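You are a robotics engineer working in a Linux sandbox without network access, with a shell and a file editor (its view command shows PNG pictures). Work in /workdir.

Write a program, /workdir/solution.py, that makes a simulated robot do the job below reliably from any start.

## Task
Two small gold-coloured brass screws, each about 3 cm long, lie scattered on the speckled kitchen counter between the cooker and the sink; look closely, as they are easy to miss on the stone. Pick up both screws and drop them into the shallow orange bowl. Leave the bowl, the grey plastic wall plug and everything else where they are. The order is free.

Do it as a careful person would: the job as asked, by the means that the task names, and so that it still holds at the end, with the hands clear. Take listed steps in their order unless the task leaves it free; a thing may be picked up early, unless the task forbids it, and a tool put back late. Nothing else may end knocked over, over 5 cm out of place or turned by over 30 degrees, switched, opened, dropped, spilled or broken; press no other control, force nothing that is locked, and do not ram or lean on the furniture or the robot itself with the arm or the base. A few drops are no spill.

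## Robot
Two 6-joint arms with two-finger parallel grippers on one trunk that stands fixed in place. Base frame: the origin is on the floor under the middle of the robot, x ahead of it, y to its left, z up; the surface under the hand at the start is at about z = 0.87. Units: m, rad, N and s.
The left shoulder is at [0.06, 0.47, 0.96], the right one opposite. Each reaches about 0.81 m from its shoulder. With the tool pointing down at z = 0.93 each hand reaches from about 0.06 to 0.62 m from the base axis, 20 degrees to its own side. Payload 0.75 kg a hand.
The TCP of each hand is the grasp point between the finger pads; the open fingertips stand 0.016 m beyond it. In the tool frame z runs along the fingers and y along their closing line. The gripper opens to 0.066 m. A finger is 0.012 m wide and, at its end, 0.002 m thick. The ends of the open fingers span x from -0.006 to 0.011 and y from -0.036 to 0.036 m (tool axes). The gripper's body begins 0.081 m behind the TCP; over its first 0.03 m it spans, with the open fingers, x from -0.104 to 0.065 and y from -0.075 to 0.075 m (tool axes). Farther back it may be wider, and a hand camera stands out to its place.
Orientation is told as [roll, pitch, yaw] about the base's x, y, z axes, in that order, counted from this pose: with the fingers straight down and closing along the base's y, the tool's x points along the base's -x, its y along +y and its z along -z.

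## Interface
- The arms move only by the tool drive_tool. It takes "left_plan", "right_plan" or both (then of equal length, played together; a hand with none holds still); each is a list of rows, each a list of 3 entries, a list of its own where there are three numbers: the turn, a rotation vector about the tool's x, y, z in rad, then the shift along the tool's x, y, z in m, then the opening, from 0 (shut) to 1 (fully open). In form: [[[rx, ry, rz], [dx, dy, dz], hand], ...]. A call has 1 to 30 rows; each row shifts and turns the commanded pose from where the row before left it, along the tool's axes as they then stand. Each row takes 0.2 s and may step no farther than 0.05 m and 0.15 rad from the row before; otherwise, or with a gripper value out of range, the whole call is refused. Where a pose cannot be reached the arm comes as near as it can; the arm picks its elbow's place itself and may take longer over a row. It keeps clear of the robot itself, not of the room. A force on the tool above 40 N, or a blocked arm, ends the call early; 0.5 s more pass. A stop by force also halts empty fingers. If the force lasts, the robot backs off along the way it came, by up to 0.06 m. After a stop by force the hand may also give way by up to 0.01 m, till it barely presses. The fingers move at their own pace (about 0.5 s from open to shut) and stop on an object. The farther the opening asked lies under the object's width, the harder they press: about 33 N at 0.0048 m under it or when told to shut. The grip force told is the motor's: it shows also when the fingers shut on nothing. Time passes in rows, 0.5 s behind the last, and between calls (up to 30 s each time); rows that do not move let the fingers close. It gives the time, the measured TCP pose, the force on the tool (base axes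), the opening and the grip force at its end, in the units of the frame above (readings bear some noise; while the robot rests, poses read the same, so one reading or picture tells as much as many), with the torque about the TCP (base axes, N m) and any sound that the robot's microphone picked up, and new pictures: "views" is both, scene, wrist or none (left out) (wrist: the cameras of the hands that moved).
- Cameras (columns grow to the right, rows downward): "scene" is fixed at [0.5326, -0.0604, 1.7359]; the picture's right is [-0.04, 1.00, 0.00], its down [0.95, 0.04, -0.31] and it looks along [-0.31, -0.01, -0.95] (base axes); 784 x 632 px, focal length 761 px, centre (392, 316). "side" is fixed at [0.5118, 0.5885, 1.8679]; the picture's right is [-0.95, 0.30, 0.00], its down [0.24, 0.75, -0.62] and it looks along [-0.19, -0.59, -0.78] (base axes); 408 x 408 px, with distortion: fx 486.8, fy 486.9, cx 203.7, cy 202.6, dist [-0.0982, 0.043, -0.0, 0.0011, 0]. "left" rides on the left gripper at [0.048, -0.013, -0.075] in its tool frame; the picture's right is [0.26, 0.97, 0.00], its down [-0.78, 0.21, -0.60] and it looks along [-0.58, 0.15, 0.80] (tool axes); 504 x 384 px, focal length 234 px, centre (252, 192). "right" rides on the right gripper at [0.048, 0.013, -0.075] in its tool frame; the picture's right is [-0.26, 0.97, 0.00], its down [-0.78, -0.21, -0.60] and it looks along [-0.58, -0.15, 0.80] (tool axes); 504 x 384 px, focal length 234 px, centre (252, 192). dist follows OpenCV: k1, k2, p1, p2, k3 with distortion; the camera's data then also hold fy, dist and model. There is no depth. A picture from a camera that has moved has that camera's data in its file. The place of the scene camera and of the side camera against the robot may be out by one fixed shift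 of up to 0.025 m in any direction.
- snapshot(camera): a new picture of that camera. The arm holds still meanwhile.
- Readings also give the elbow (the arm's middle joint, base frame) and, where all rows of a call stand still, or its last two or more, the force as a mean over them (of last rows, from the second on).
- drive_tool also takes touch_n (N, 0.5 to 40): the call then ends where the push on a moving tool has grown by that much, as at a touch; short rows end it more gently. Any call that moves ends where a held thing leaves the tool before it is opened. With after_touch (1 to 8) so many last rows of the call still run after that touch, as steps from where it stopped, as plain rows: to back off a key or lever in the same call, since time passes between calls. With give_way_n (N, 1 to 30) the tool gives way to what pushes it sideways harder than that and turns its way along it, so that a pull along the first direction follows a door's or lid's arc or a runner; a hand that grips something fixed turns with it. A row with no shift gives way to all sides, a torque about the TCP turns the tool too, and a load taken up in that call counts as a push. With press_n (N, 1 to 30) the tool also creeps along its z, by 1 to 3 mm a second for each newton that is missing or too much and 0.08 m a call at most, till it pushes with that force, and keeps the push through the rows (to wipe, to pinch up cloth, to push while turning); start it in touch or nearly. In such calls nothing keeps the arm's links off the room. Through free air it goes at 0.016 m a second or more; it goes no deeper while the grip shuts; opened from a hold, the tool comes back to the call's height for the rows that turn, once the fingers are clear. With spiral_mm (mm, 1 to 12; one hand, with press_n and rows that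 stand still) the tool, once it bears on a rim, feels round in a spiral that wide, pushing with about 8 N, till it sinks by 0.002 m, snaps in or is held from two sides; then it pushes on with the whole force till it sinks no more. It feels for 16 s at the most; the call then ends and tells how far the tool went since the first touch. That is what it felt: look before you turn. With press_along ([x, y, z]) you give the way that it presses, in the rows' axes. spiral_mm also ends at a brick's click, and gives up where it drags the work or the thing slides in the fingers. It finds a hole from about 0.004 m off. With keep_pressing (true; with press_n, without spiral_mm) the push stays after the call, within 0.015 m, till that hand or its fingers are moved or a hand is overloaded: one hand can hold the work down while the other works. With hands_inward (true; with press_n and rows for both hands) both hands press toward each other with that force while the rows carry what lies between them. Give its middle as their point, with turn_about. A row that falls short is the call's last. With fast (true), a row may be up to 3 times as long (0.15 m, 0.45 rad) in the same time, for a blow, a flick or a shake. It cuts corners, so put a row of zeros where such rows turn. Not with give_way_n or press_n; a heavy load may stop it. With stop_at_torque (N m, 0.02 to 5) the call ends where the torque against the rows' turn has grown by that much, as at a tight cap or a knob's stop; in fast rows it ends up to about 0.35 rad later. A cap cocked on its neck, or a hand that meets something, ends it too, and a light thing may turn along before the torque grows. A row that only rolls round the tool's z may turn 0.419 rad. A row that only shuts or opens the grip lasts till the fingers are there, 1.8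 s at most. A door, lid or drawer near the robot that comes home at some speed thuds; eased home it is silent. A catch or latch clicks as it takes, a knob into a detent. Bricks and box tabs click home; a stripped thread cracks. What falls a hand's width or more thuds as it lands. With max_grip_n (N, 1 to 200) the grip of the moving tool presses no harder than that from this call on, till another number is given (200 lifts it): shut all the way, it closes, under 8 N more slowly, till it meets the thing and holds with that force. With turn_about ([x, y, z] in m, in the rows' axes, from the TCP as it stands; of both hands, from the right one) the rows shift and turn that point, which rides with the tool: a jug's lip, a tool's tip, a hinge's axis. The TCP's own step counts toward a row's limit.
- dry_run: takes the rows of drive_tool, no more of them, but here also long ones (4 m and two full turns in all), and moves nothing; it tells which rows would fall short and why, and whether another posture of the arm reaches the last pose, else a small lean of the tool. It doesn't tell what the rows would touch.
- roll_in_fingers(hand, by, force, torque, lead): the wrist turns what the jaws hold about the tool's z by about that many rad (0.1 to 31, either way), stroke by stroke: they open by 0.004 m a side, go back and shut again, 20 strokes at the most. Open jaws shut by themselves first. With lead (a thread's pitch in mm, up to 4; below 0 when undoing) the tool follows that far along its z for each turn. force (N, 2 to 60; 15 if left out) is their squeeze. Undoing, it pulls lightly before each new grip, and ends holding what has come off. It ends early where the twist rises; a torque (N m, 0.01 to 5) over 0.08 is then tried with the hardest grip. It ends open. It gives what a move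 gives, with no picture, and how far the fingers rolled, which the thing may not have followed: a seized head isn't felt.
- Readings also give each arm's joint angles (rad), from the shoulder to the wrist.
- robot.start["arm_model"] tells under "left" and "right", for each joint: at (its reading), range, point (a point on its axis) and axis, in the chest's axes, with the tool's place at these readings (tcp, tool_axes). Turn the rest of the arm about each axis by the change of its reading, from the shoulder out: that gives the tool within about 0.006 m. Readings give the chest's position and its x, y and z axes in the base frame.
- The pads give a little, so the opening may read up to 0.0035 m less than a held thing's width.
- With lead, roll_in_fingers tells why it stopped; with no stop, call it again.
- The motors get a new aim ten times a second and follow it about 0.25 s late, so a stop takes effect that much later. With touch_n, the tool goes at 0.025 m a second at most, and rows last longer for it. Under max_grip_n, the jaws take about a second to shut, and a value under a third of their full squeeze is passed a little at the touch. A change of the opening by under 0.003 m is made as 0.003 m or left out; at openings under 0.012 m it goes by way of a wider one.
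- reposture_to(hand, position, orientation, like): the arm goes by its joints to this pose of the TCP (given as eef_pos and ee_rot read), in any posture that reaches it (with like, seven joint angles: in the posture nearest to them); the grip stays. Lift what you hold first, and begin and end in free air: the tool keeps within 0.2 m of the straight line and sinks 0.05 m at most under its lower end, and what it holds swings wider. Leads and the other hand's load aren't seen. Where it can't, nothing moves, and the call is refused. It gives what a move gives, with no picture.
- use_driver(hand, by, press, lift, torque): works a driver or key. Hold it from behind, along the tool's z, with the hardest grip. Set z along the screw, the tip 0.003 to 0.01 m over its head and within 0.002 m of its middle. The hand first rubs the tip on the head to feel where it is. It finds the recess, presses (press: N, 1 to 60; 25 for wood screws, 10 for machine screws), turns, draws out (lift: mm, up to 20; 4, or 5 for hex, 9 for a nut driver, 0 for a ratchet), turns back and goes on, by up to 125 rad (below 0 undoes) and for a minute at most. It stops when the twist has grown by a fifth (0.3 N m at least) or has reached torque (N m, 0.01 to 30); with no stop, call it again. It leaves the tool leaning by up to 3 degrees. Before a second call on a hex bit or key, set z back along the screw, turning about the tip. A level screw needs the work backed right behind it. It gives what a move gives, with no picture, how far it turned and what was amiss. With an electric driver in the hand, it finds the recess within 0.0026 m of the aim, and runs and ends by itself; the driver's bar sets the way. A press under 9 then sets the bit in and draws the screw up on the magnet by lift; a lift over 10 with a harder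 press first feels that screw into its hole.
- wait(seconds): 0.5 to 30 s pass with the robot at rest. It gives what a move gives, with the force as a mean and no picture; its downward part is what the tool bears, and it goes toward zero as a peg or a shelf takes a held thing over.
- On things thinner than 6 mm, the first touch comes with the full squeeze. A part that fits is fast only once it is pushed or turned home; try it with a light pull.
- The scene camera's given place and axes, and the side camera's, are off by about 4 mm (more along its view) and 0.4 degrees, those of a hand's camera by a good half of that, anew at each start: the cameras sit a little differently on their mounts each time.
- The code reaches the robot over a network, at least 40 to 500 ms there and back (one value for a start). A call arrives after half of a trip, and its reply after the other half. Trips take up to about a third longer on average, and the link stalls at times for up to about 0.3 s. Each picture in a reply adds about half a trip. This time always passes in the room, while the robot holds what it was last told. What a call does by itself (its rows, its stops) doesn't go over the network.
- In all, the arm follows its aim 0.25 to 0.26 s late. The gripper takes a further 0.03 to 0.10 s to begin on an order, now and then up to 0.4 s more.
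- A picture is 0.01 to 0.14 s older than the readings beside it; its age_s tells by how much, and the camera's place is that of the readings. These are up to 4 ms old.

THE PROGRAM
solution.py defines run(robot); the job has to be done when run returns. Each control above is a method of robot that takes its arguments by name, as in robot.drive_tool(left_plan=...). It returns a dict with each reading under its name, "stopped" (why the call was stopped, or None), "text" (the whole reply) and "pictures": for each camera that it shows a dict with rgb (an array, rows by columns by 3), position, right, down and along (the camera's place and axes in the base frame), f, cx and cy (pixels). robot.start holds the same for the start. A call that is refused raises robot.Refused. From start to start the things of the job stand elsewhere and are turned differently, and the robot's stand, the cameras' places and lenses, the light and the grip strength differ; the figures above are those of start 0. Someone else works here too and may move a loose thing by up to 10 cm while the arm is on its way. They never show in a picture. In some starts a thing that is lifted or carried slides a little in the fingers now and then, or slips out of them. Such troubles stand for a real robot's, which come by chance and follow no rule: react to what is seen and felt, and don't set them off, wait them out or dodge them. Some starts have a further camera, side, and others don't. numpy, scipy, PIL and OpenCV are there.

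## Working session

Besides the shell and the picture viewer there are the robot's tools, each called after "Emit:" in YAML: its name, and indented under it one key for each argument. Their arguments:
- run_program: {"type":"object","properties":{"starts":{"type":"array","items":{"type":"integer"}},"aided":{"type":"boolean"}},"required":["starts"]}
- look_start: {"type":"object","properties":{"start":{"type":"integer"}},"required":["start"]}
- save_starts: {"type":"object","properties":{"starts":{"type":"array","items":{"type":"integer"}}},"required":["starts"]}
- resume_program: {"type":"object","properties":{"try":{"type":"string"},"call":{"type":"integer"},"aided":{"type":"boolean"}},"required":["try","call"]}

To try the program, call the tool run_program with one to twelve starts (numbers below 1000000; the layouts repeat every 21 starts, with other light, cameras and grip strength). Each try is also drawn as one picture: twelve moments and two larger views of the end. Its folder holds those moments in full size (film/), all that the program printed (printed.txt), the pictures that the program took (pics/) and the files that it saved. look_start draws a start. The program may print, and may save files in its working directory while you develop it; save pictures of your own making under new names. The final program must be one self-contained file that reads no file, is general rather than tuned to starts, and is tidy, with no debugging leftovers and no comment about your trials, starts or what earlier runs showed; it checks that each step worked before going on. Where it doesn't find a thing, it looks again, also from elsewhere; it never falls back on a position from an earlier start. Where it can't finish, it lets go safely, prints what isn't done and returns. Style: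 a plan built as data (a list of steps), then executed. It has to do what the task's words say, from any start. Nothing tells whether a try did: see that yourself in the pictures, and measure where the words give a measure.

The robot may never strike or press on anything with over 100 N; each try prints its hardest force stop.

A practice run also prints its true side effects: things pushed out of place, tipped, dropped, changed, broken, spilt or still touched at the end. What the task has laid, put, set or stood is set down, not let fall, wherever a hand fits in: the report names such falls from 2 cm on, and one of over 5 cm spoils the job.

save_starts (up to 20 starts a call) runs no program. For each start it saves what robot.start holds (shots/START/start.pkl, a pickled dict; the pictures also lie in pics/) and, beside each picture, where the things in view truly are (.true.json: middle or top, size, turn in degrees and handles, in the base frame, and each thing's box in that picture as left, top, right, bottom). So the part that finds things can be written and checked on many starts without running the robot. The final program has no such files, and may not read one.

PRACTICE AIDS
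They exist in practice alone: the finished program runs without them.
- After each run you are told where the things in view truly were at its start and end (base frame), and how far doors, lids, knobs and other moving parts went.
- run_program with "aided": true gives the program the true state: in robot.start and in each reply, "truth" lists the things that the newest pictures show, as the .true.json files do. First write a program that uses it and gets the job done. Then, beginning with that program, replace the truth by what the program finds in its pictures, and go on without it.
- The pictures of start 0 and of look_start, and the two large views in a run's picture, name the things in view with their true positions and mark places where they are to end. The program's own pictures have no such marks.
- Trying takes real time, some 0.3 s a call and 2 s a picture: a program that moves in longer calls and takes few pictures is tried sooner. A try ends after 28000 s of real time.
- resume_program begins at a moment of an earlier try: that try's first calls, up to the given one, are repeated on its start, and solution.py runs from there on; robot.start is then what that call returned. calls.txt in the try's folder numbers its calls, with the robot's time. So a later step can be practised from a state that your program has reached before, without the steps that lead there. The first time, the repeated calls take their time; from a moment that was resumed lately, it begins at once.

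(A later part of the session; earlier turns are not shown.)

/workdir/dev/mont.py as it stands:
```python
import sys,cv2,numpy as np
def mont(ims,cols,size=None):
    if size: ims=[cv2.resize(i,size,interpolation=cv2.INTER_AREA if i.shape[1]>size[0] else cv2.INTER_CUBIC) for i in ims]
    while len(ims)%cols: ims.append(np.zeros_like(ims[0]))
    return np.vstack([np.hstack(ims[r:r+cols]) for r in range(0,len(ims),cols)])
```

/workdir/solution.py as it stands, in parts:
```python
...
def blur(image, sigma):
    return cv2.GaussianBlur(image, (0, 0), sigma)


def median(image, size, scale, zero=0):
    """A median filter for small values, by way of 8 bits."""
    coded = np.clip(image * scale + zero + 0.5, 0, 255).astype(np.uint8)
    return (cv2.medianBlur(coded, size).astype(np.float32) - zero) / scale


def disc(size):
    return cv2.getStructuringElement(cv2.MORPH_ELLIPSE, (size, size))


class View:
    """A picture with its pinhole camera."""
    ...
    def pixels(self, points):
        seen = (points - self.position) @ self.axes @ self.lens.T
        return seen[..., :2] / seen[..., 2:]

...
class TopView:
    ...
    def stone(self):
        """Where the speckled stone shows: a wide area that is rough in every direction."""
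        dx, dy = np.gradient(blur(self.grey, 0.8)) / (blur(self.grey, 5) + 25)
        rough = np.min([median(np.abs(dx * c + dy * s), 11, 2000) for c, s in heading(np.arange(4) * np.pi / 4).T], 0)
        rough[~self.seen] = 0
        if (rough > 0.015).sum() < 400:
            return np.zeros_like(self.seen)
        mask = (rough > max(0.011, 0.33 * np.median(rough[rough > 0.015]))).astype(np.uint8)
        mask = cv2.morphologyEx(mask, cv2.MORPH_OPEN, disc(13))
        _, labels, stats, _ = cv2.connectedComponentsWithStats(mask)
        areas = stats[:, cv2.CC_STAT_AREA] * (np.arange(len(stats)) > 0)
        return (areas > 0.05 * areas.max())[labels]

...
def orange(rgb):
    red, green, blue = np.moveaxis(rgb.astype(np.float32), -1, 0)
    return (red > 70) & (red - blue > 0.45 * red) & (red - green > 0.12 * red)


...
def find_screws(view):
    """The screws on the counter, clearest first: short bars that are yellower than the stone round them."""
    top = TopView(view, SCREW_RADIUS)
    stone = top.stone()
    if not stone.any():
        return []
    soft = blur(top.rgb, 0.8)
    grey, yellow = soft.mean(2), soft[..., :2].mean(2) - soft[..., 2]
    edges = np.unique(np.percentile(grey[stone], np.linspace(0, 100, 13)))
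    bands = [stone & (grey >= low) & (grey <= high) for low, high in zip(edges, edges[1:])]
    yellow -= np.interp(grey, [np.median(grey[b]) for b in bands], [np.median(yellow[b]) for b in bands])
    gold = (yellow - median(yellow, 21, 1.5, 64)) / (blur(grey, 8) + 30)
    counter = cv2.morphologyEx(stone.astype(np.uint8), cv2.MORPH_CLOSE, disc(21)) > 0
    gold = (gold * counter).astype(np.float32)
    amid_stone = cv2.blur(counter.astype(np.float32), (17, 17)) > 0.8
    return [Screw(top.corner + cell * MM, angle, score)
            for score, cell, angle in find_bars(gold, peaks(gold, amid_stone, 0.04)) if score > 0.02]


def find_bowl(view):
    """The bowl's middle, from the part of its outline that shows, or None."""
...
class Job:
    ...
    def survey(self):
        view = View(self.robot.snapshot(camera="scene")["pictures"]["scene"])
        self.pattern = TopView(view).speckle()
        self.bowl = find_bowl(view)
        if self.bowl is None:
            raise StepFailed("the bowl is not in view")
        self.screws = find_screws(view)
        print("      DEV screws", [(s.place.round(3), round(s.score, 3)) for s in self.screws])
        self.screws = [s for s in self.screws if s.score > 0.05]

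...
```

View /workdir/dev/m0.png

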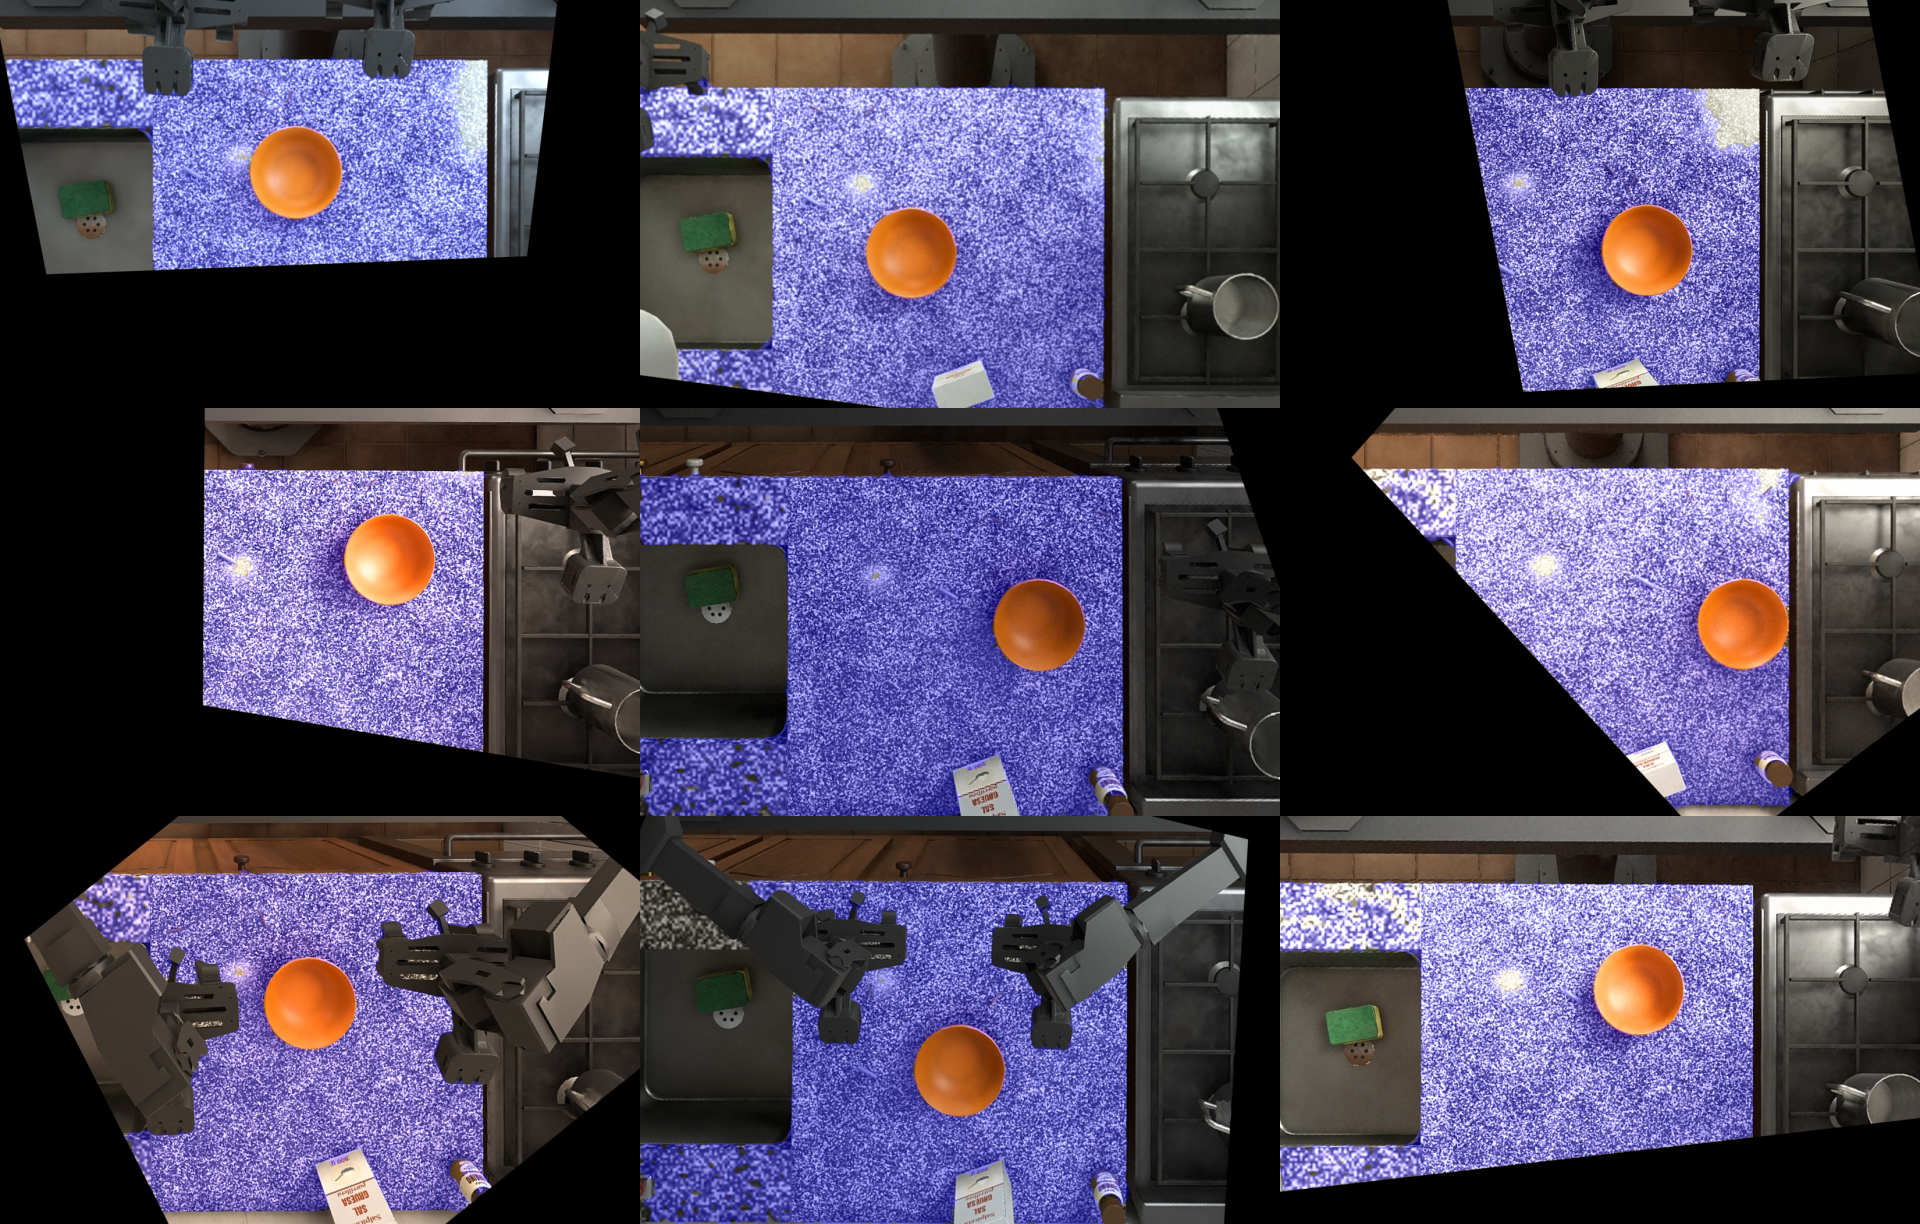

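```bash
cd /workdir; python3 - <<'E'
s=open('solution.py').read()
s=s.replace('''        dx, dy = np.gradient(blur(self.grey, 0.8)) / (blur(self.grey, 5) + 25)
''','''        level = blur(self.grey, 5)
        dx, dy = np.gradient(blur(self.grey, 0.8)) / (level + 25)
''')
s=s.replace('''        if (rough > 0.015).sum() < 400:
            return np.zeros_like(self.seen)
        mask = (rough > max(0.011, 0.33 * np.median(rough[rough > 0.015]))).astype(np.uint8)
        mask = cv2.morphologyEx(mask, cv2.MORPH_OPEN, disc(13))
''','''        plain = rough > 0.015
        if plain.sum() < 400:
            return np.zeros_like(self.seen)
        glare = level > 1.25 * np.median(level[plain])
        mask = rough > np.where(glare, 0.006, max(0.011, 0.33 * np.median(rough[plain])))
        mask = cv2.morphologyEx(mask.astype(np.uint8), cv2.MORPH_OPEN, disc(13))
''')
s=s.replace('''    counter = cv2.morphologyEx(stone.astype(np.uint8), cv2.MORPH_CLOSE, disc(21)) > 0
    gold = (gold * counter).astype(np.float32)
    amid_stone = cv2.blur(counter.astype(np.float32), (17, 17)) > 0.8
''','''    counter = cv2.morphologyEx(stone.astype(np.uint8), cv2.MORPH_CLOSE, disc(31))
    counter[cv2.dilate(cv2.erode(orange(soft).astype(np.uint8), disc(9)), disc(17)) > 0] = 0
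    gold = (gold * counter).astype(np.float32)
    amid_stone = cv2.erode(counter, disc(11))
''')
s=s.replace("self.screws = [s for s in self.screws if s.score > 0.05]","self.screws = [s for s in self.screws if s.score > 0.05 and s.place[0] < 0.68]")
open('solution.py','w').write(s)
E
python3 dev/t6.py | cut -d' ' -f1,10- | sed 's/.*out [0-9.]*//' | awk '{print NR-1, $0}' | grep F
```

```text
0  | T 0.213 -13,2 a-0 | T 0.212 -13,3 a0 | F 0.026 [ 0.38 -0.29]
2 2 0.00 | T 0.233 -5,-17 a0 | T 0.187 -4,-17 a-0 | F 0.036 [0.75 0.01]
4 4 0.00 | T 0.192 -16,15 a-1 | T 0.098 -13,14 a-1 | F 0.072 [0.8  0.19]| F 0.046 [ 0.3  -0.48]
5 5 | T 0.186 -6,-5 a-0 | T 0.168 -7,-6 a0 | F 0.093 [0.76 0.22]| F 0.090 [0.75 0.25]
7  | T 0.218 4,-19 a-0 | T 0.173 4,-17 a-0 | F 0.076 [0.77 0.26]| F 0.033 [0.76 0.29]
8 8 | T 0.220 -8,-14 a0 | T 0.195 -7,-15 a0 | F 0.084 [0.75 0.22]| F 0.075 [0.75 0.25]
10 10 0.00 | T 0.239 1,-6 a-0 | T 0.188 2,-6 a0 | F 0.070 [0.78 0.18]| F 0.054 [ 0.26 -0.16]
11 11 0.00 | T 0.161 -3,8 a1 | T 0.141 -2,9 a0 | F 0.047 [0.75 0.26]| F 0.036 [0.76 0.04]
13 13 0.00 | T 0.230 -15,-8 a1 | T 0.209 -17,-7 a1 | F 0.074 [0.8  0.26]| F 0.043 [0.78 0.24]
14 14 0.00 | T 0.198 -15,-3 a-2 | T 0.143 -17,3 a1 | F 0.077 [0.74 0.17]| F 0.064 [0.74 0.21]
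17 17 | T 0.193 -7,-3 a-1 | T 0.162 -8,-2 a0 | F 0.034 [ 0.67 -0.13]| F 0.032 [ 0.46 -0.02]
19 19 | T 0.213 -10,9 a-0 | T 0.210 -7,9 a0 | F 0.032 [ 0.33 -0.34]| F 0.022 [ 0.29 -0.31]
20 20 0.00 | T 0.157 7,-5 a1 | T 0.147 6,-4 a-0 | F 0.059 [ 0.26 -0.13]| F 0.051 [0.78 0.23]
22  | F 0.227 [0.81 0.28]| T 0.205 8,-9 a-0 | T 0.200 8,-9 a0 
25 25 0.00 | T 0.177 16,-1 a-1 | T 0.125 17,1 a1 | F 0.043 [0.82 0.18]| F 0.028 [0.81 0.2 ]
26  | T 0.166 12,-22 a1 | T 0.160 12,-20 a-0 | F 0.030 [0.78 0.01]
28 28 | T 0.162 -10,-9 a0 | T 0.069 -10,-13 a-0 | F 0.041 [0.76 0.28]| F 0.025 [0.74 0.08]
29 29 0.00 | T 0.203 -13,-2 a1 | T 0.186 -11,-2 a1 | F 0.092 [0.77 0.28]| F 0.049 [0.25 0.19]
30 30 | T 0.297 5,0 a0 | T 0.171 7,1 a-0 | F 0.096 [0.77 0.23]| F 0.042 [0.76 0.25]
31  | T 0.213 -12,1 a-1 | T 0.145 -10,1 a2 | F 0.086 [0.76 0.22]| F 0.073 [0.76 0.18]
32  | T 0.163 3,-21 a-1 | T 0.144 -0,-24 a0 | F 0.030 [ 0.73 -0.36]| F 0.029 [ 0.75 -0.32]
33  | T 0.283 -13,3 a-1 | T 0.214 -12,4 a-0 | F 0.073 [0.75 0.23]| F 0.054 [0.75 0.24]
34 34 0.00 | T 0.254 -9,-1 a0 | T 0.233 -12,-0 a0 | F 0.062 [0.81 0.05]| F 0.050 [0.83 0.04]
35 35 0.00 | T 0.206 14,10 a-2 | T 0.188 13,13 a-1 | F 0.047 [ 0.74 -0.38]| F 0.032 [ 0.74 -0.34]
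36 36 | T 0.206 1,7 a-1 | T 0.176 2,8 a0 | F 0.085 [0.77 0.19]| F 0.059 [0.77 0.22]
37 37 0.00 | T 0.234 9,1 a-1 | T 0.162 7,-0 a1 | F 0.030 [ 0.73 -0.3 ]| F 0.029 [ 0.35 -0.35]
```

Emit:
run_program:
  starts: [0,9,17]

```text
start 0: the program ran to its end; ended at 81 s after 37 calls; force stops 0; side effects: none; picture: runs/005_start0/film.png
truly, at the start (base frame, m): wood screw middle [0.329, -0.055, 0.873], turned -113.0 degrees; bowl middle [0.463, -0.044, 0.896], turned 13.0 degrees; wood screw middle [0.319, -0.104, 0.873], turned -19.0 degrees; wall plug middle [0.46, -0.22, 0.873], turned -30.0 degrees
truly, at the end (base frame, m): wood screw middle [0.46, -0.049, 0.878], turned -48.0 degrees; bowl middle [0.463, -0.044, 0.896], turned 13.0 degrees; wood screw middle [0.461, -0.049, 0.884], turned -39.0 degrees; milk jug middle [0.633, 0.451, 0.94], turned -110.0 degrees; wall plug middle [0.46, -0.22, 0.873], turned -30.0 degrees; back right burner knob middle [0.264, 0.47, 0.735], turned to 0.0 degrees (shut 0.0, open 160.0); front right burner knob middle [0.264, 0.37, 0.735], turned to 0.0 degrees (shut 0.0, open 160.0)
truly, parts that move: back right burner knob turns from 0 (shut) to 160 (open) degrees: 0 at the start, 0 to 0 on the way, 0 at the end; front right burner knob turns from 0 (shut) to 160 (open) degrees: 0 at the start, 0 to 0 on the way, 0 at the end; pot cupboard door turns from 0 (shut) to 95 (open) degrees: 0 at the start, 0 to 0 on the way, 0 at the end
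5]), 68, np.float32(0.134)), (array([ 0.4947, -0.1017]), 2, np.float32(0.086))]
      DEV t54.0 right at [ 0.3069 -0.1003  0.8918] lag [1.8 1.1 7.3] [ 0.7 -0.8  0. ] F [1.0, 0.3, 5.5] w 0.0218 None 
      DEV reg 132/132 [-10.2   2.   -6.6] [-3.9 -3.  -0.5]
      DEV screws [(array([ 0.3063, -0.1   ]), 72, np.float32(0.376))]
      DEV miss [-0.1  0.7 -0. ] -0.4 h 21.8
touch the counter
      DEV t56.3 right at [ 0.3068 -0.0992  0.8709] lag [2.3 1.9 7.2] [ 0.6 -0.7  0.1] F [2.0, 1.3, 6.5] w 0.0218 None 
      DEV t57.7 right at [ 0.3067 -0.1002  0.8676] lag [2.1 0.9 7.9] [ 0.6 -0.6  0. ] F [1.7, 3.1, 9.8] w 0.0218 None 
      DEV t59.1 right at [ 0.3068 -0.1001  0.8675] lag [ 2.2  1.  11.8] [ 0.7 -0.7  0. ] F [0.4, 0.7, 14.3] w 0.0216 None 
      DEV reg 94/94 [-10.8   1.9  -6.7] [-3.8 -3.  -0.3]
      DEV screws [(array([ 0.3061, -0.1004]), 72, np.float32(0.39)), (array([ 0.3702, -0.1183]), -15, np.float32(0.034))]
      DEV miss [0.3 0.  0. ] -0.3 h -2.6
pinch the screw
      DEV t61.8 right at [ 0.3067 -0.0998  0.8674] lag [ 2.7  1.4 11.8] [ 0.7 -0.9  0. ] F [-5.1, -4.7, 11.8] w 0.0055 None 
lift it
      DEV t63.8 right at [ 0.3049 -0.1026  0.8886] lag [ -1.4  -2.5 -16.4] [-1.7  1.5 -0. ] F [0.2, 0.7, -9.0] w 0.0055 None 
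      DEV bowl [ 0.4512 -0.0431] sectors 36 out 0.00
carry it over the bowl
      DEV t67.1 right at [ 0.4407 -0.0536  0.9581] lag [-0.6  0.2  3.1] [ 0.1 -0.1  0.2] F [-20.6, -17.3, -7.5] w 0.0055 None 
      DEV reg 143/143 [-11.2   4.7  -7.4] [-3.9 -2.1 -2.2]
      DEV bowl [ 0.4493 -0.0432] sectors 21 out 0.00
      DEV bowl [ 0.4521 -0.0421] sectors 21 out 0.00
lower it into the bowl
      DEV t69.8 right at [ 0.4476 -0.0426  0.9057] lag [-0.   2.5  7.6] [ 0.6 -0.  -0.1] F [1.1, 2.2, 5.3] w 0.0055 None 
      DEV t71.2 right at [ 0.4496 -0.0428  0.8861] lag [0.3 2.9 7.6] [ 0.7 -0.  -0.1] F [1.3, 2.1, 5.0] w 0.0055 None 
let it go
      DEV t73.2 right at [ 0.4498 -0.0444  0.8826] lag [0.5 1.2 4.1] [ 0.1  0.2 -0.1] F [-13.9, -13.3, 0.3] w 0.0216 None 
      DEV t75.2 right at [ 0.4376 -0.0568  0.9419] lag [ -0.4  -1.2 -23.1] [-2.   1.9  0.2] F [0.8, -0.1, -7.9] w 0.0216 None 
      DEV t77.2 right at [ 0.4382 -0.0563  0.9454] lag [  0.1  -0.7 -19.6] [-1.8  1.7  0.2] F [9.8, 10.3, -2.6] w 0.066 None 
      DEV t80.9 right at [ 0.3047 -0.4684  1.121 ] lag [ 4.7  1.6 -9. ] [1.3 1.5 0.2] F [2.1, 0.8, -8.6] w 0.066 None 
      DEV bowl [ 0.4514 -0.043 ] sectors 36 out 0.00
      DEV screws [(array([ 0.376, -0.292]), np.float32(0.028))]

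start 9: the program ran to its end; ended at 81 s after 38 calls; force stops 0; side effects: none; picture: runs/005_start9/film.png
truly, at the start (base frame, m): wood screw middle [0.46, 0.059, 0.873], turned -125.0 degrees; bowl middle [0.56, -0.001, 0.896], turned 89.0 degrees; wood screw middle [0.446, -0.156, 0.873], turned -100.0 degrees; wall plug middle [0.585, -0.16, 0.873], turned -30.0 degrees
truly, at the end (base frame, m): wood screw middle [0.564, -0.005, 0.878], turned 40.0 degrees; bowl middle [0.559, -0.001, 0.896], turned 90.0 degrees; wood screw middle [0.534, 0.021, 0.878], turned 145.0 degrees; milk jug middle [0.633, 0.451, 0.94], turned -110.0 degrees
truly, parts that move: back right burner knob turns from 0 (shut) to 160 (open) degrees: 0 at the start, 0 to 0 on the way, 0 at the end; back left burner knob turns from 0 (shut) to 160 (open) degrees: 0 at the start, 0 to 0 on the way, 0 at the end; front right burner knob turns from 0 (shut) to 160 (open) degrees: 0 at the start, 0 to 0 on the way, 0 at the end; pot cupboard door turns from 0 (shut) to 95 (open) degrees: 0 at the start, 0 to 0 on the way, 0 at the end
    DEV screws [(array([ 0.4554, -0.1522]), -10, np.float32(0.282))]
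      DEV t51.0 right at [ 0.4548 -0.1531  0.8948] lag [0.5 0.7 2.3] [ 0.5  0.3 -0.4] F [5.0, 3.1, 4.5] w 0.022 None 
      DEV reg 150/150 [ 5.3 -5.4 -0.4] [ 0.7  3.4 -2.1]
      DEV screws [(array([ 0.4557, -0.1522]), -10, np.float32(0.299))]
      DEV miss [-0.6  1.2  0. ] 0.8 h 24.8
touch the counter
      DEV t53.4 right at [ 0.456  -0.1514  0.8755] lag [0.8 1.5 6.8] [ 0.8 -0.4 -0.3] F [1.5, 1.7, 5.1] w 0.022 None 
      DEV t54.8 right at [ 0.456  -0.1512  0.8714] lag [0.8 1.7 6.7] [ 0.8 -0.4 -0.3] F [2.7, 1.2, 5.1] w 0.022 None 
      DEV t56.4 right at [ 0.4561 -0.1513  0.869 ] lag [0.9 1.7 8.3] [ 0.9 -0.4 -0.2] F [3.4, 2.6, 9.5] w 0.0223 None 
      DEV t57.8 right at [ 0.4562 -0.1511  0.8689] lag [ 1.   1.9 12.2] [ 0.9 -0.4 -0.2] F [-0.5, -0.1, 13.3] w 0.0226 None 
      DEV reg 110/110 [ 5.3 -5.6 -0. ] [ 0.7  3.4 -2.3]
      DEV screws [(array([ 0.4555, -0.1522]), -11, np.float32(0.378))]
      DEV miss [ 0.5 -1.  -0. ] -0.8 h -0.7
pinch the screw
      DEV t60.3 right at [ 0.4566 -0.1527  0.8693] lag [ 1.5  0.4 12.2] [ 0.8 -0.5 -0.2] F [-9.0, -8.5, 10.0] w 0.0049 None 
lift it
      DEV t62.0 right at [ 0.4541 -0.1519  0.8917] lag [ -1.5   0.3 -13.3] [-0.9  1.  -0.3] F [-3.7, -3.2, -6.7] w 0.0049 None 
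      DEV bowl [0.5643 0.0015] sectors 36 out 0.00
carry it over the bowl
      DEV t66.4 right at [ 0.5345 -0.0244  0.9355] lag [ -0.9   1.  -19.5] [-0.8  1.5 -0.1] F [16.3, 17.6, 1.1] w 0.0049 None 
      DEV reg 90/90 [11.7 -7.7 -4.3] [ 0.8  3.7 -1.8]
      DEV bowl [0.5646 0.0012] sectors 25 out 0.00
      DEV bowl [0.5646 0.0018] sectors 31 out 0.00
lower it into the bowl
      DEV t68.9 right at [ 0.5592 -0.0055  0.9078] lag [ 0.5 -1.1 -0.6] [0.3 0.7 0. ] F [-14.7, -16.0, 0.2] w 0.0049 None 
      DEV t70.3 right at [0.5652 0.0028 0.8992] lag [1.1 0.6 2.2] [ 0.5  0.4 -0. ] F [-18.7, -19.1, -2.6] w 0.0049 None 
let it go
      DEV t72.3 right at [0.5653 0.0028 0.8991] lag [1.2 0.5 2.1] [0.4 0.5 0.1] F [-10.0, -11.9, -0.4] w 0.022 None 
      DEV t74.2 right at [ 0.5319 -0.0283  0.9447] lag [  1.1   2.1 -20.3] [-1.1  1.  -0. ] F [16.7, 17.1, -0.2] w 0.022 None 
      DEV t76.2 right at [ 0.5302 -0.0291  0.9447] lag [ -0.6   1.3 -20.3] [-1.   1.4 -0. ] F [10.3, 10.9, -3.0] w 0.0658 None 
      DEV t80.4 right at [ 0.3026 -0.4714  1.121 ] lag [ 2.6 -1.3 -9. ] [1.3 1.1 0.2] F [3.1, 1.3, -7.4] w 0.0658 None 
      DEV bowl [0.5628 0.0013] sectors 36 out 0.00
      DEV screws []

start 17: the program ran to its end; ended at 71 s after 35 calls; force stops 0; side effects: none; picture: runs/005_start17/film.png
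truly, at the start (base frame, m): wood screw middle [0.286, 0.089, 0.873], turned -145.0 degrees; bowl middle [0.41, 0.105, 0.896], turned 63.0 degrees; wood screw middle [0.281, 0.031, 0.873], turned -155.0 degrees; front right burner knob middle [0.264, 0.37, 0.735], turned to 0.0 degrees (shut 0.0, open 160.0); wall plug middle [0.416, -0.16, 0.873], turned -30.0 degrees
truly, at the end (base frame, m): wood screw middle [0.413, 0.033, 0.878], turned 45.0 degrees; bowl middle [0.406, 0.02, 0.896], turned 63.0 degrees; wood screw middle [0.402, 0.021, 0.878], turned -139.0 degrees; milk jug middle [0.633, 0.451, 0.94], turned -110.0 degrees; back right burner knob middle [0.264, 0.47, 0.735], turned to 0.0 degrees (shut 0.0, open 160.0); back left burner knob middle [0.264, 0.57, 0.735], turned to 0.0 degrees (shut 0.0, open 160.0); front right burner knob middle [0.264, 0.37, 0.735], turned to 0.0 degrees (shut 0.0, open 160.0); wall plug middle [0.416, -0.16, 0.873], turned -30.0 degrees
truly, parts that move: front right burner knob turns from 0 (shut) to 160 (open) degrees: 0 at the start, 0 to 0 on the way, 0 at the end; back right burner knob turns from 0 (shut) to 160 (open) degrees: 0 at the start, 0 to 0 on the way, 0 at the end; back left burner knob turns from 0 (shut) to 160 (open) degrees: 0 at the start, 0 to 0 on the way, 0 at the end; pot cupboard door turns from 0 (shut) to 95 (open) degrees: 0 at the start, 0 to 0 on the way, 0 at the end
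0.  -0.6  6.3] [-0.4 -0.6  0.1] F [1.6, -2.5, 6.1] w 0.022 None 
      DEV reg 100/100 [-2.9 -1.5 -0.9] [ 1.5 -2.  -3.2]
      DEV screws [(array([0.4263, 0.075 ]), 13, np.float32(0.251)), (array([0.2739, 0.0264]), -65, np.float32(0.235)), (array([0.3798, 0.0505]), -15, np.float32(0.055))]
      DEV miss [-1.7  0.1  0.1] 0.5 h 22.6
touch the counter
      DEV t48.4 left at [0.2742 0.0263 0.8713] lag [ 0.3 -0.8  6.7] [-0.4 -0.6 -0.3] F [2.7, -3.5, 6.0] w 0.022 None 
      DEV t49.6 left at [0.2744 0.0262 0.8708] lag [ 0.5 -0.9 10.2] [-0.5 -0.7 -0.2] F [2.3, -4.2, 13.7] w 0.022 None 
      DEV reg 80/80 [-3.3 -1.5 -0.6] [ 1.5 -2.  -3.3]
      DEV screws [(array([0.2741, 0.0261]), -65, np.float32(0.316))]
      DEV miss [-0.3  0.   0. ] 0.5 h 1.1
pinch the screw
      DEV t52.0 left at [0.2764 0.0265 0.8711] lag [ 2.9 -0.6 10.2] [-0.6 -0.8 -0.1] F [1.7, -2.3, 11.8] w 0.0053 None 
lift it
      DEV t53.7 left at [0.2727 0.0332 0.8877] lag [ -0.2   4.6 -17.3] [2.  0.9 0.1] F [-0.1, 1.8, -8.4] w 0.0053 None 
      DEV bowl [0.4025 0.0106] sectors 34 out 0.00
carry it over the bowl
      DEV t57.0 left at [0.3901 0.0236 0.9551] lag [-3.6  1.3  0.1] [ 0.3  0.2 -0.2] F [-13.2, 17.1, -3.7] w 0.0053 None 
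      DEV reg 156/156 [-4.  -2.3 -0.8] [ 2.1 -1.9 -2.6]
      DEV bowl [0.402  0.0117] sectors 20 out 0.00
      DEV bowl [0.4014 0.0103] sectors 18 out 0.00
lower it into the bowl
      DEV t59.6 left at [0.4009 0.0112 0.9034] lag [ 0.4 -2.6  5.3] [ 0.3 -0.3 -0.1] F [-0.4, -1.2, 5.3] w 0.0049 None 
      DEV t61.0 left at [0.4017 0.0112 0.8857] lag [ 0.2 -3.1  4.9] [-0.  -0.4 -0.3] F [2.4, -4.4, 6.1] w 0.0049 None 
let it go
      DEV t62.8 left at [0.4015 0.0117 0.8831] lag [-0.1 -2.6  2.3] [-0.1 -0.2 -0.4] F [-7.5, 7.9, 0.7] w 0.022 None 
      DEV t64.7 left at [0.3906 0.027  0.9448] lag [ -1.3   1.8 -20.2] [1.6 1.6 0.2] F [-0.4, 1.0, -8.9] w 0.022 None 
      DEV t66.4 left at [0.391  0.0263 0.9468] lag [ -0.9   1.1 -18.2] [1.5 1.5 0.2] F [3.1, -4.4, -4.5] w 0.0657 None 
      DEV t70.0 left at [0.3001 0.4674 1.1225] lag [ 0.1 -2.6 -7.5] [-0.9  1.2 -0.5] F [1.4, -1.0, -7.7] w 0.0657 None 
      DEV bowl [0.3975 0.0172] sectors 36 out 0.00
      DEV screws [(array([ 0.645, -0.198]), np.float32(0.037)), (array([0.478, 0.275]), np.float32(0.025)), (array([ 0.274, -0.025]), np.float32(0.025)), (array([0.691, 0.168]), np.float32(0.022)), (array([0.471, 0.15 ]), np.float32(0.021)), (array([0.342, 0.206]), np.float32(0.02)), (array([0.418, 0.124]), np.float32(0.02))]
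```

```bash
cd /workdir; sed 's/np.float32//g; s/array//g; s/      DEV//' runs/005_start17/printed.txt | cut -c1-175 | head -75; grep -h bowl runs/005_start9/printed.txt | grep DEV
```

```text
move the hands out of the view
 t2.3 left at [0.3041 0.4688 1.1268] lag [ 4.1 -1.2 -3.2] [-0.5  0.6  0. ] F [10.1, -0.6, 4.8] w 0.0661 None 
find the bowl and the screws
 bowl [0.4018 0.1016] sectors 36 out 0.00
 screws [(([0.279, 0.086]), (0.177)), (([0.273, 0.028]), (0.155)), (([ 0.463, -0.018]), (0.032)), (([ 0.646, -0.198]), (0.028)), (([ 0.274, -0.025]), (0.026)), (([0.493, 0.272
choose a screw and a hand
 cost 0.43681717856644825 0.20148307174690985 [-55.  -8.   4.]
hover over the screw
 t6.7 left at [0.2655 0.0971 0.9671] lag [-0.1  4.1  2.1] [0.2 0.1 0.6] F [-5.7, 13.3, -3.3] w 0.0661 None 
 bowl [0.4017 0.1018] sectors 36 out 0.00
 reg 248/248 [-1.6 -2.2 -0.6] [ 1.8 -2.  -3. ]
 screws [(([0.2742, 0.0256]), -66, (0.216)), (([0.2788, 0.0855]), -56, (0.187)), (([0.2504, 0.1365]), 89, (0.048))]
line the fingers up with it
 t9.2 left at [0.2748 0.0887 0.9165] lag [1.5 0.1 6.5] [-0.4 -0.7 -0.3] F [1.2, -2.6, 6.5] w 0.0217 None 
 reg 90/90 [-2.3 -2.  -0.4] [ 1.8 -2.  -3.3]
 screws [(([0.2795, 0.0843]), -56, (0.21))]
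 t11.3 left at [0.2757 0.0845 0.8914] lag [ 0.7 -1.4  5.8] [-0.4 -0.6 -0.5] F [0.1, -2.7, 5.3] w 0.0217 None 
 reg 67/67 [-2.6 -1.9 -0.2] [ 1.7 -1.8 -3.5]
 screws [(([0.2799, 0.0842]), -55, (0.268)), (([0.3022, 0.1794]), 2, (0.033))]
 miss [-0.2  2.2  0.2] 0.9 h 21.6
 t12.9 left at [0.2775 0.0852 0.8862] lag [ 0.6 -1.5  6. ] [-0.4 -0.4 -0.5] F [1.0, -4.0, 5.8] w 0.0217 None 
 reg 62/62 [-2.5 -2.  -0.1] [ 1.7 -1.8 -3.5]
 screws [(([0.2801, 0.0838]), -55, (0.279)), (([0.4339, 0.0625]), 8, (0.105))]
 miss [-0.7  0.4  0.1] -0.1 h 16.3
touch the counter
 t14.9 left at [0.2802 0.0833 0.8724] lag [ 0.8 -2.   7.4] [-0.5 -0.3 -0.3] F [-0.4, -3.9, 12.3] w 0.0213 None 
 t16.3 left at [0.2803 0.0831 0.8723] lag [ 1.  -2.2 11.3] [-0.8 -0.4 -0.3] F [0.0, -2.3, 19.5] w 0.0213 None 
 reg 53/53 [-3.1 -1.8  0.4] [ 1.6 -1.7 -3.6]
 screws [(([0.2801, 0.0841]), -55, (0.364)), (([0.4387, 0.0607]), 2, (0.094)), (([0.3409, 0.0119]), 75, (0.025)), (([0.3162, 0.018 ]), -33, (0.023))]
 miss [ 0.4  0.7 -0. ] 0.4 h 2.8
pinch the screw
 t18.7 left at [0.2776 0.0801 0.8724] lag [-1.2 -5.4 10.9] [-1.3 -0.4 -0.3] F [-3.0, -0.8, 12.8] w 0.0053 None 
lift it
 t20.5 left at [0.2752 0.0901 0.8915] lag [ -0.1   3.8 -13.5] [1.9 0.8 0.3] F [1.6, -2.0, -8.1] w 0.0053 None 
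 bowl [0.402  0.0104] sectors 35 out 0.00
carry it over the bowl
 t23.7 left at [0.391  0.0242 0.9562] lag [-2.2  2.1  1.2] [ 0.1  0.1 -0.1] F [-15.2, 17.2, -5.3] w 0.0053 None 
 reg 135/135 [-4.  -2.4 -0.8] [ 2.1 -1.9 -2.6]
 bowl [0.4015 0.0121] sectors 21 out 0.00
 bowl [0.4017 0.0103] sectors 19 out 0.00
lower it into the bowl
 t26.3 left at [0.4002 0.0124 0.9028] lag [ 0.1 -1.8  4.6] [-0.2 -0.5  0. ] F [-0.5, -0.1, 5.4] w 0.0053 None 
 t27.6 left at [0.4017 0.0132 0.8855] lag [ 0.3 -0.7  4.1] [-0.3 -0.4  0. ] F [3.4, -3.7, 5.8] w 0.0053 None 
let it go
 t29.6 left at [0.4009 0.014  0.883 ] lag [-0.5  0.1  1.5] [-0.   0.1 -0.1] F [-10.8, 12.4, -0.6] w 0.0224 None 
 t31.4 left at [0.3916 0.0268 0.9426] lag [  0.    1.3 -22.4] [ 1.8  1.6 -0.2] F [-0.3, 0.6, -8.3] w 0.0224 None 
 t33.2 left at [0.3925 0.0272 0.9461] lag [  1.    1.6 -18.9] [ 1.7  1.2 -0.2] F [13.2, -17.1, 1.2] w 0.0661 None 
move the hands out of the view
 t36.8 left at [0.3024 0.4688 1.1246] lag [ 2.4 -1.2 -5.4] [-0.9  1.3 -0.4] F [-0.3, -0.8, -7.6] w 0.0661 None 
find the bowl and the screws
 bowl [0.4025 0.0107] sectors 36 out 0.00
 screws [(([0.273, 0.028]), (0.141)), (([ 0.666, -0.129]), (0.037)), (([0.416, 0.123]), (0.034)), (([ 0.645, -0.198]), (0.033)), (([0.421, 0.251]), (0.027)), (([ 0.274, -0.025
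choose a screw and a hand
 cost 0.03979053127724342 0.20148307174690985 [-64.  -4.   0.]
hover over the screw
 t41.6 left at [0.2705 0.0353 0.9664] lag [-0.1  1.2  1.4] [ 0.1 -0.2  0.3] F [-8.5, 16.9, -5.0] w 0.0661 None 
 bowl [0.4024 0.0104] sectors 32 out 0.00
 reg 252/252 [-2.7 -1.7 -1.3] [ 1.6 -2.  -2.8]
 screws [(([0.2734, 0.0274]), -65, (0.162))]
line the fingers up with it
 t44.0 left at [0.2726 0.029  0.9159] lag [ 0.4 -1.   5.9] [-0.4 -0.4  0.2] F [1.6, -3.3, 5.7] w 0.022 None 
 reg 118/118 [-2.9 -1.7 -1.1] [ 1.6 -2.  -3.1]
 screws [(([0.2735, 0.0272]), -66, (0.215))]
 t46.2 left at [0.2725 0.029  0.8925] lag [ 0.  -0.6  6.3] [-0.4 -0.6  0.1] F [1.6, -2.5, 6.1] w 0.022 None 
 reg 100/100 [-2.9 -1.5 -0.9] [ 1.5 -2.  -3.2]
 screws [(([0.4263, 0.075 ]), 13, (0.251)), (([0.2739, 0.0264]), -65, (0.235)), (([0.3798, 0.0505]), -15, (0.055))]
 miss [-1.7  0.1  0.1] 0.5 h 22.6
touch the counter
 t48.4 left at [0.2742 0.0263 0.8713] lag [ 0.3 -0.8  6.7] [-0.4 -0.6 -0.3] F [2.7, -3.5, 6.0] w 0.022 None 
 t49.6 left at [0.2744 0.0262 0.8708] lag [ 0.5 -0.9 10.2] [-0.5 -0.7 -0.2] F [2.3, -4.2, 13.7] w 0.022 None 
 reg 80/80 [-3.3 -1.5 -0.6] [ 1.5 -2.  -3.3]
 screws [(([0.2741, 0.0261]), -65, (0.316))]
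 miss [-0.3  0.   0. ] 0.5 h 1.1
pinch the screw
 t52.0 left at [0.2764 0.0265 0.8711] lag [ 2.9 -0.6 10.2] [-0.6 -0.8 -0.1] F [1.7, -2.3, 11.8] w 0.0053 None 
      DEV bowl [0.5644 0.0014] sectors 36 out 0.00
      DEV bowl [0.5646 0.0012] sectors 32 out 0.00
      DEV bowl [0.5644 0.0013] sectors 32 out 0.00
      DEV bowl [0.5643 0.0016] sectors 26 out 0.00
      DEV bowl [0.5646 0.0012] sectors 31 out 0.00
      DEV bowl [0.5643 0.0015] sectors 36 out 0.00
      DEV bowl [0.5643 0.0015] sectors 36 out 0.00
      DEV bowl [0.5643 0.0015] sectors 36 out 0.00
      DEV bowl [0.5646 0.0012] sectors 25 out 0.00
      DEV bowl [0.5646 0.0018] sectors 31 out 0.00
      DEV bowl [0.5628 0.0013] sectors 36 out 0.00
```

View /workdir/runs/005_start17/film.png

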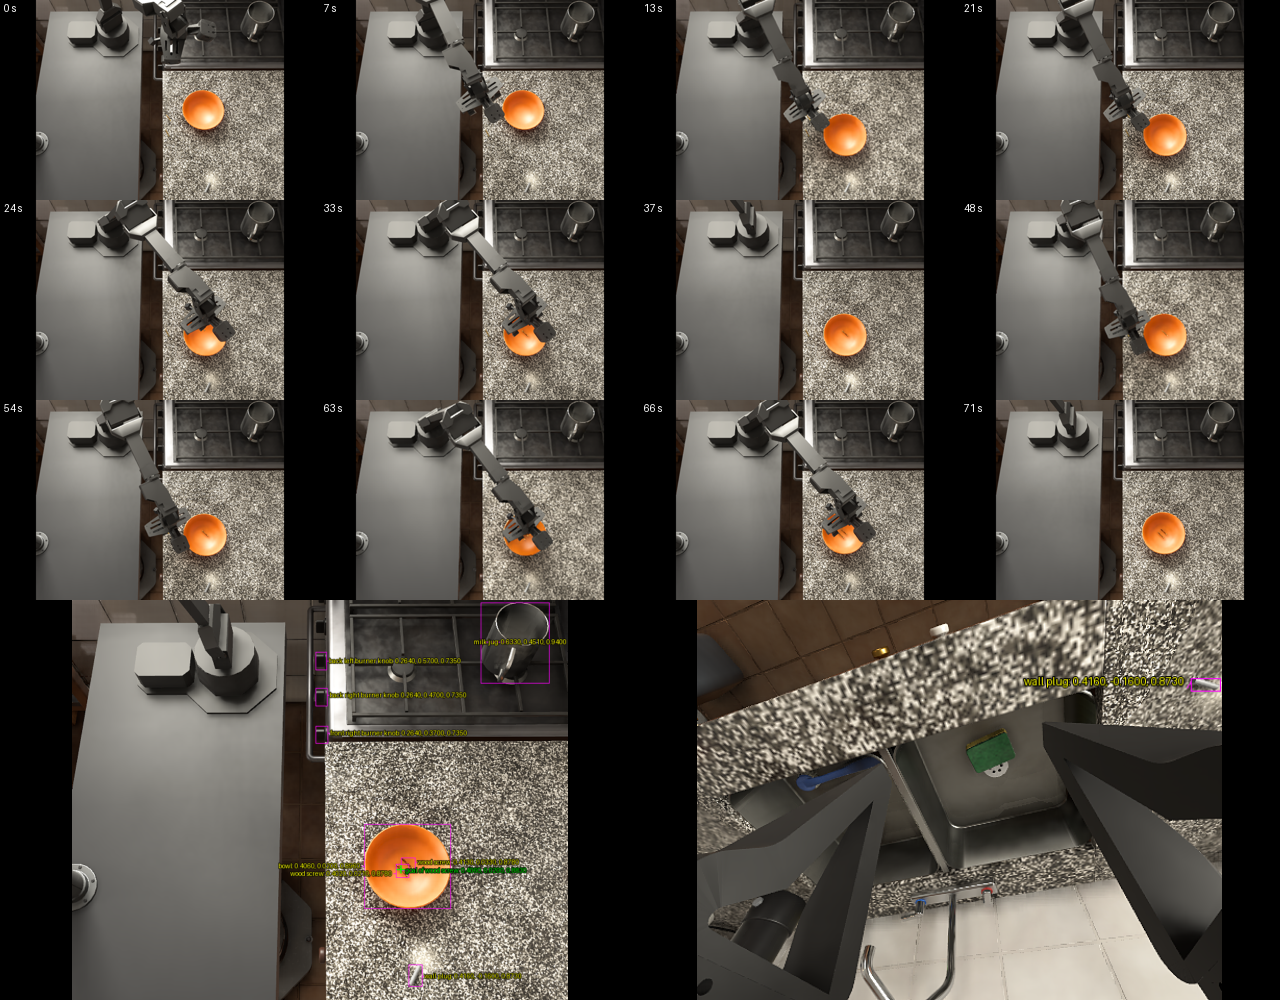

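```bash
cd /workdir; ls runs/005_start17/pics/*.png | tail -12; cat > dev/t7.py <<'E'
import sys,glob,json; sys.path.insert(0,'dev'); sys.path.insert(0,'.')
from mont import *; import solution as S
def load(f):
    p=json.load(open(f.replace('.png','.json'))); p['rgb']=cv2.imread(f)[...,::-1]; return p
ims=[]
for d,h in (('005_start17','left'),('005_start9','right'),('005_start0','right')):
    F=sorted(glob.glob(f'runs/{d}/pics/*_{h}.png'))[-4:]
    ims+=[cv2.imread(f) for f in F[1:]]
    for f in sorted(glob.glob(f'runs/{d}/pics/*_scene.png'))[-3:]:
        v=S.View(load(f)); print(f); b=S.find_bowl(v)
    u=v.pixels(np.append(b,0.88)).astype(int)
    ims.append(cv2.resize(cv2.imread(f)[u[1]-64:u[1]+64,u[0]-84:u[0]+84],(504,384),interpolation=cv2.INTER_CUBIC))
cv2.imwrite('dev/m0.png',mont(ims,4))
E
python3 dev/t7.py
```

```text
runs/005_start17/pics/025_left.png
runs/005_start17/pics/029_left.png
runs/005_start17/pics/030_left.png
runs/005_start17/pics/031_left.png
runs/005_start17/pics/031_scene.png
runs/005_start17/pics/032_left.png
runs/005_start17/pics/032_scene.png
runs/005_start17/pics/034_left.png
runs/005_start17/pics/035_left.png
runs/005_start17/pics/038_left.png
runs/005_start17/pics/038_scene.png
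runs/005_start17/pics/040_scene.png
runs/005_start17/pics/032_scene.png
      DEV bowl [0.4014 0.0103] sectors 18 out 0.00
runs/005_start17/pics/038_scene.png
      DEV bowl [0.3973 0.0162] sectors 22 out 0.00
runs/005_start17/pics/040_scene.png
      DEV bowl [0.3975 0.0172] sectors 36 out 0.00
runs/005_start9/pics/037_scene.png
      DEV bowl [0.5646 0.0018] sectors 31 out 0.00
runs/005_start9/pics/043_scene.png
      DEV bowl [0.563  0.0016] sectors 31 out 0.00
runs/005_start9/pics/045_scene.png
      DEV bowl [0.5628 0.0013] sectors 36 out 0.00
runs/005_start0/pics/036_scene.png
      DEV bowl [ 0.4521 -0.0421] sectors 21 out 0.00
runs/005_start0/pics/042_scene.png
      DEV bowl [ 0.4522 -0.0419] sectors 18 out 0.00
runs/005_start0/pics/044_scene.png
      DEV bowl [ 0.4514 -0.043 ] sectors 36 out 0.00
```

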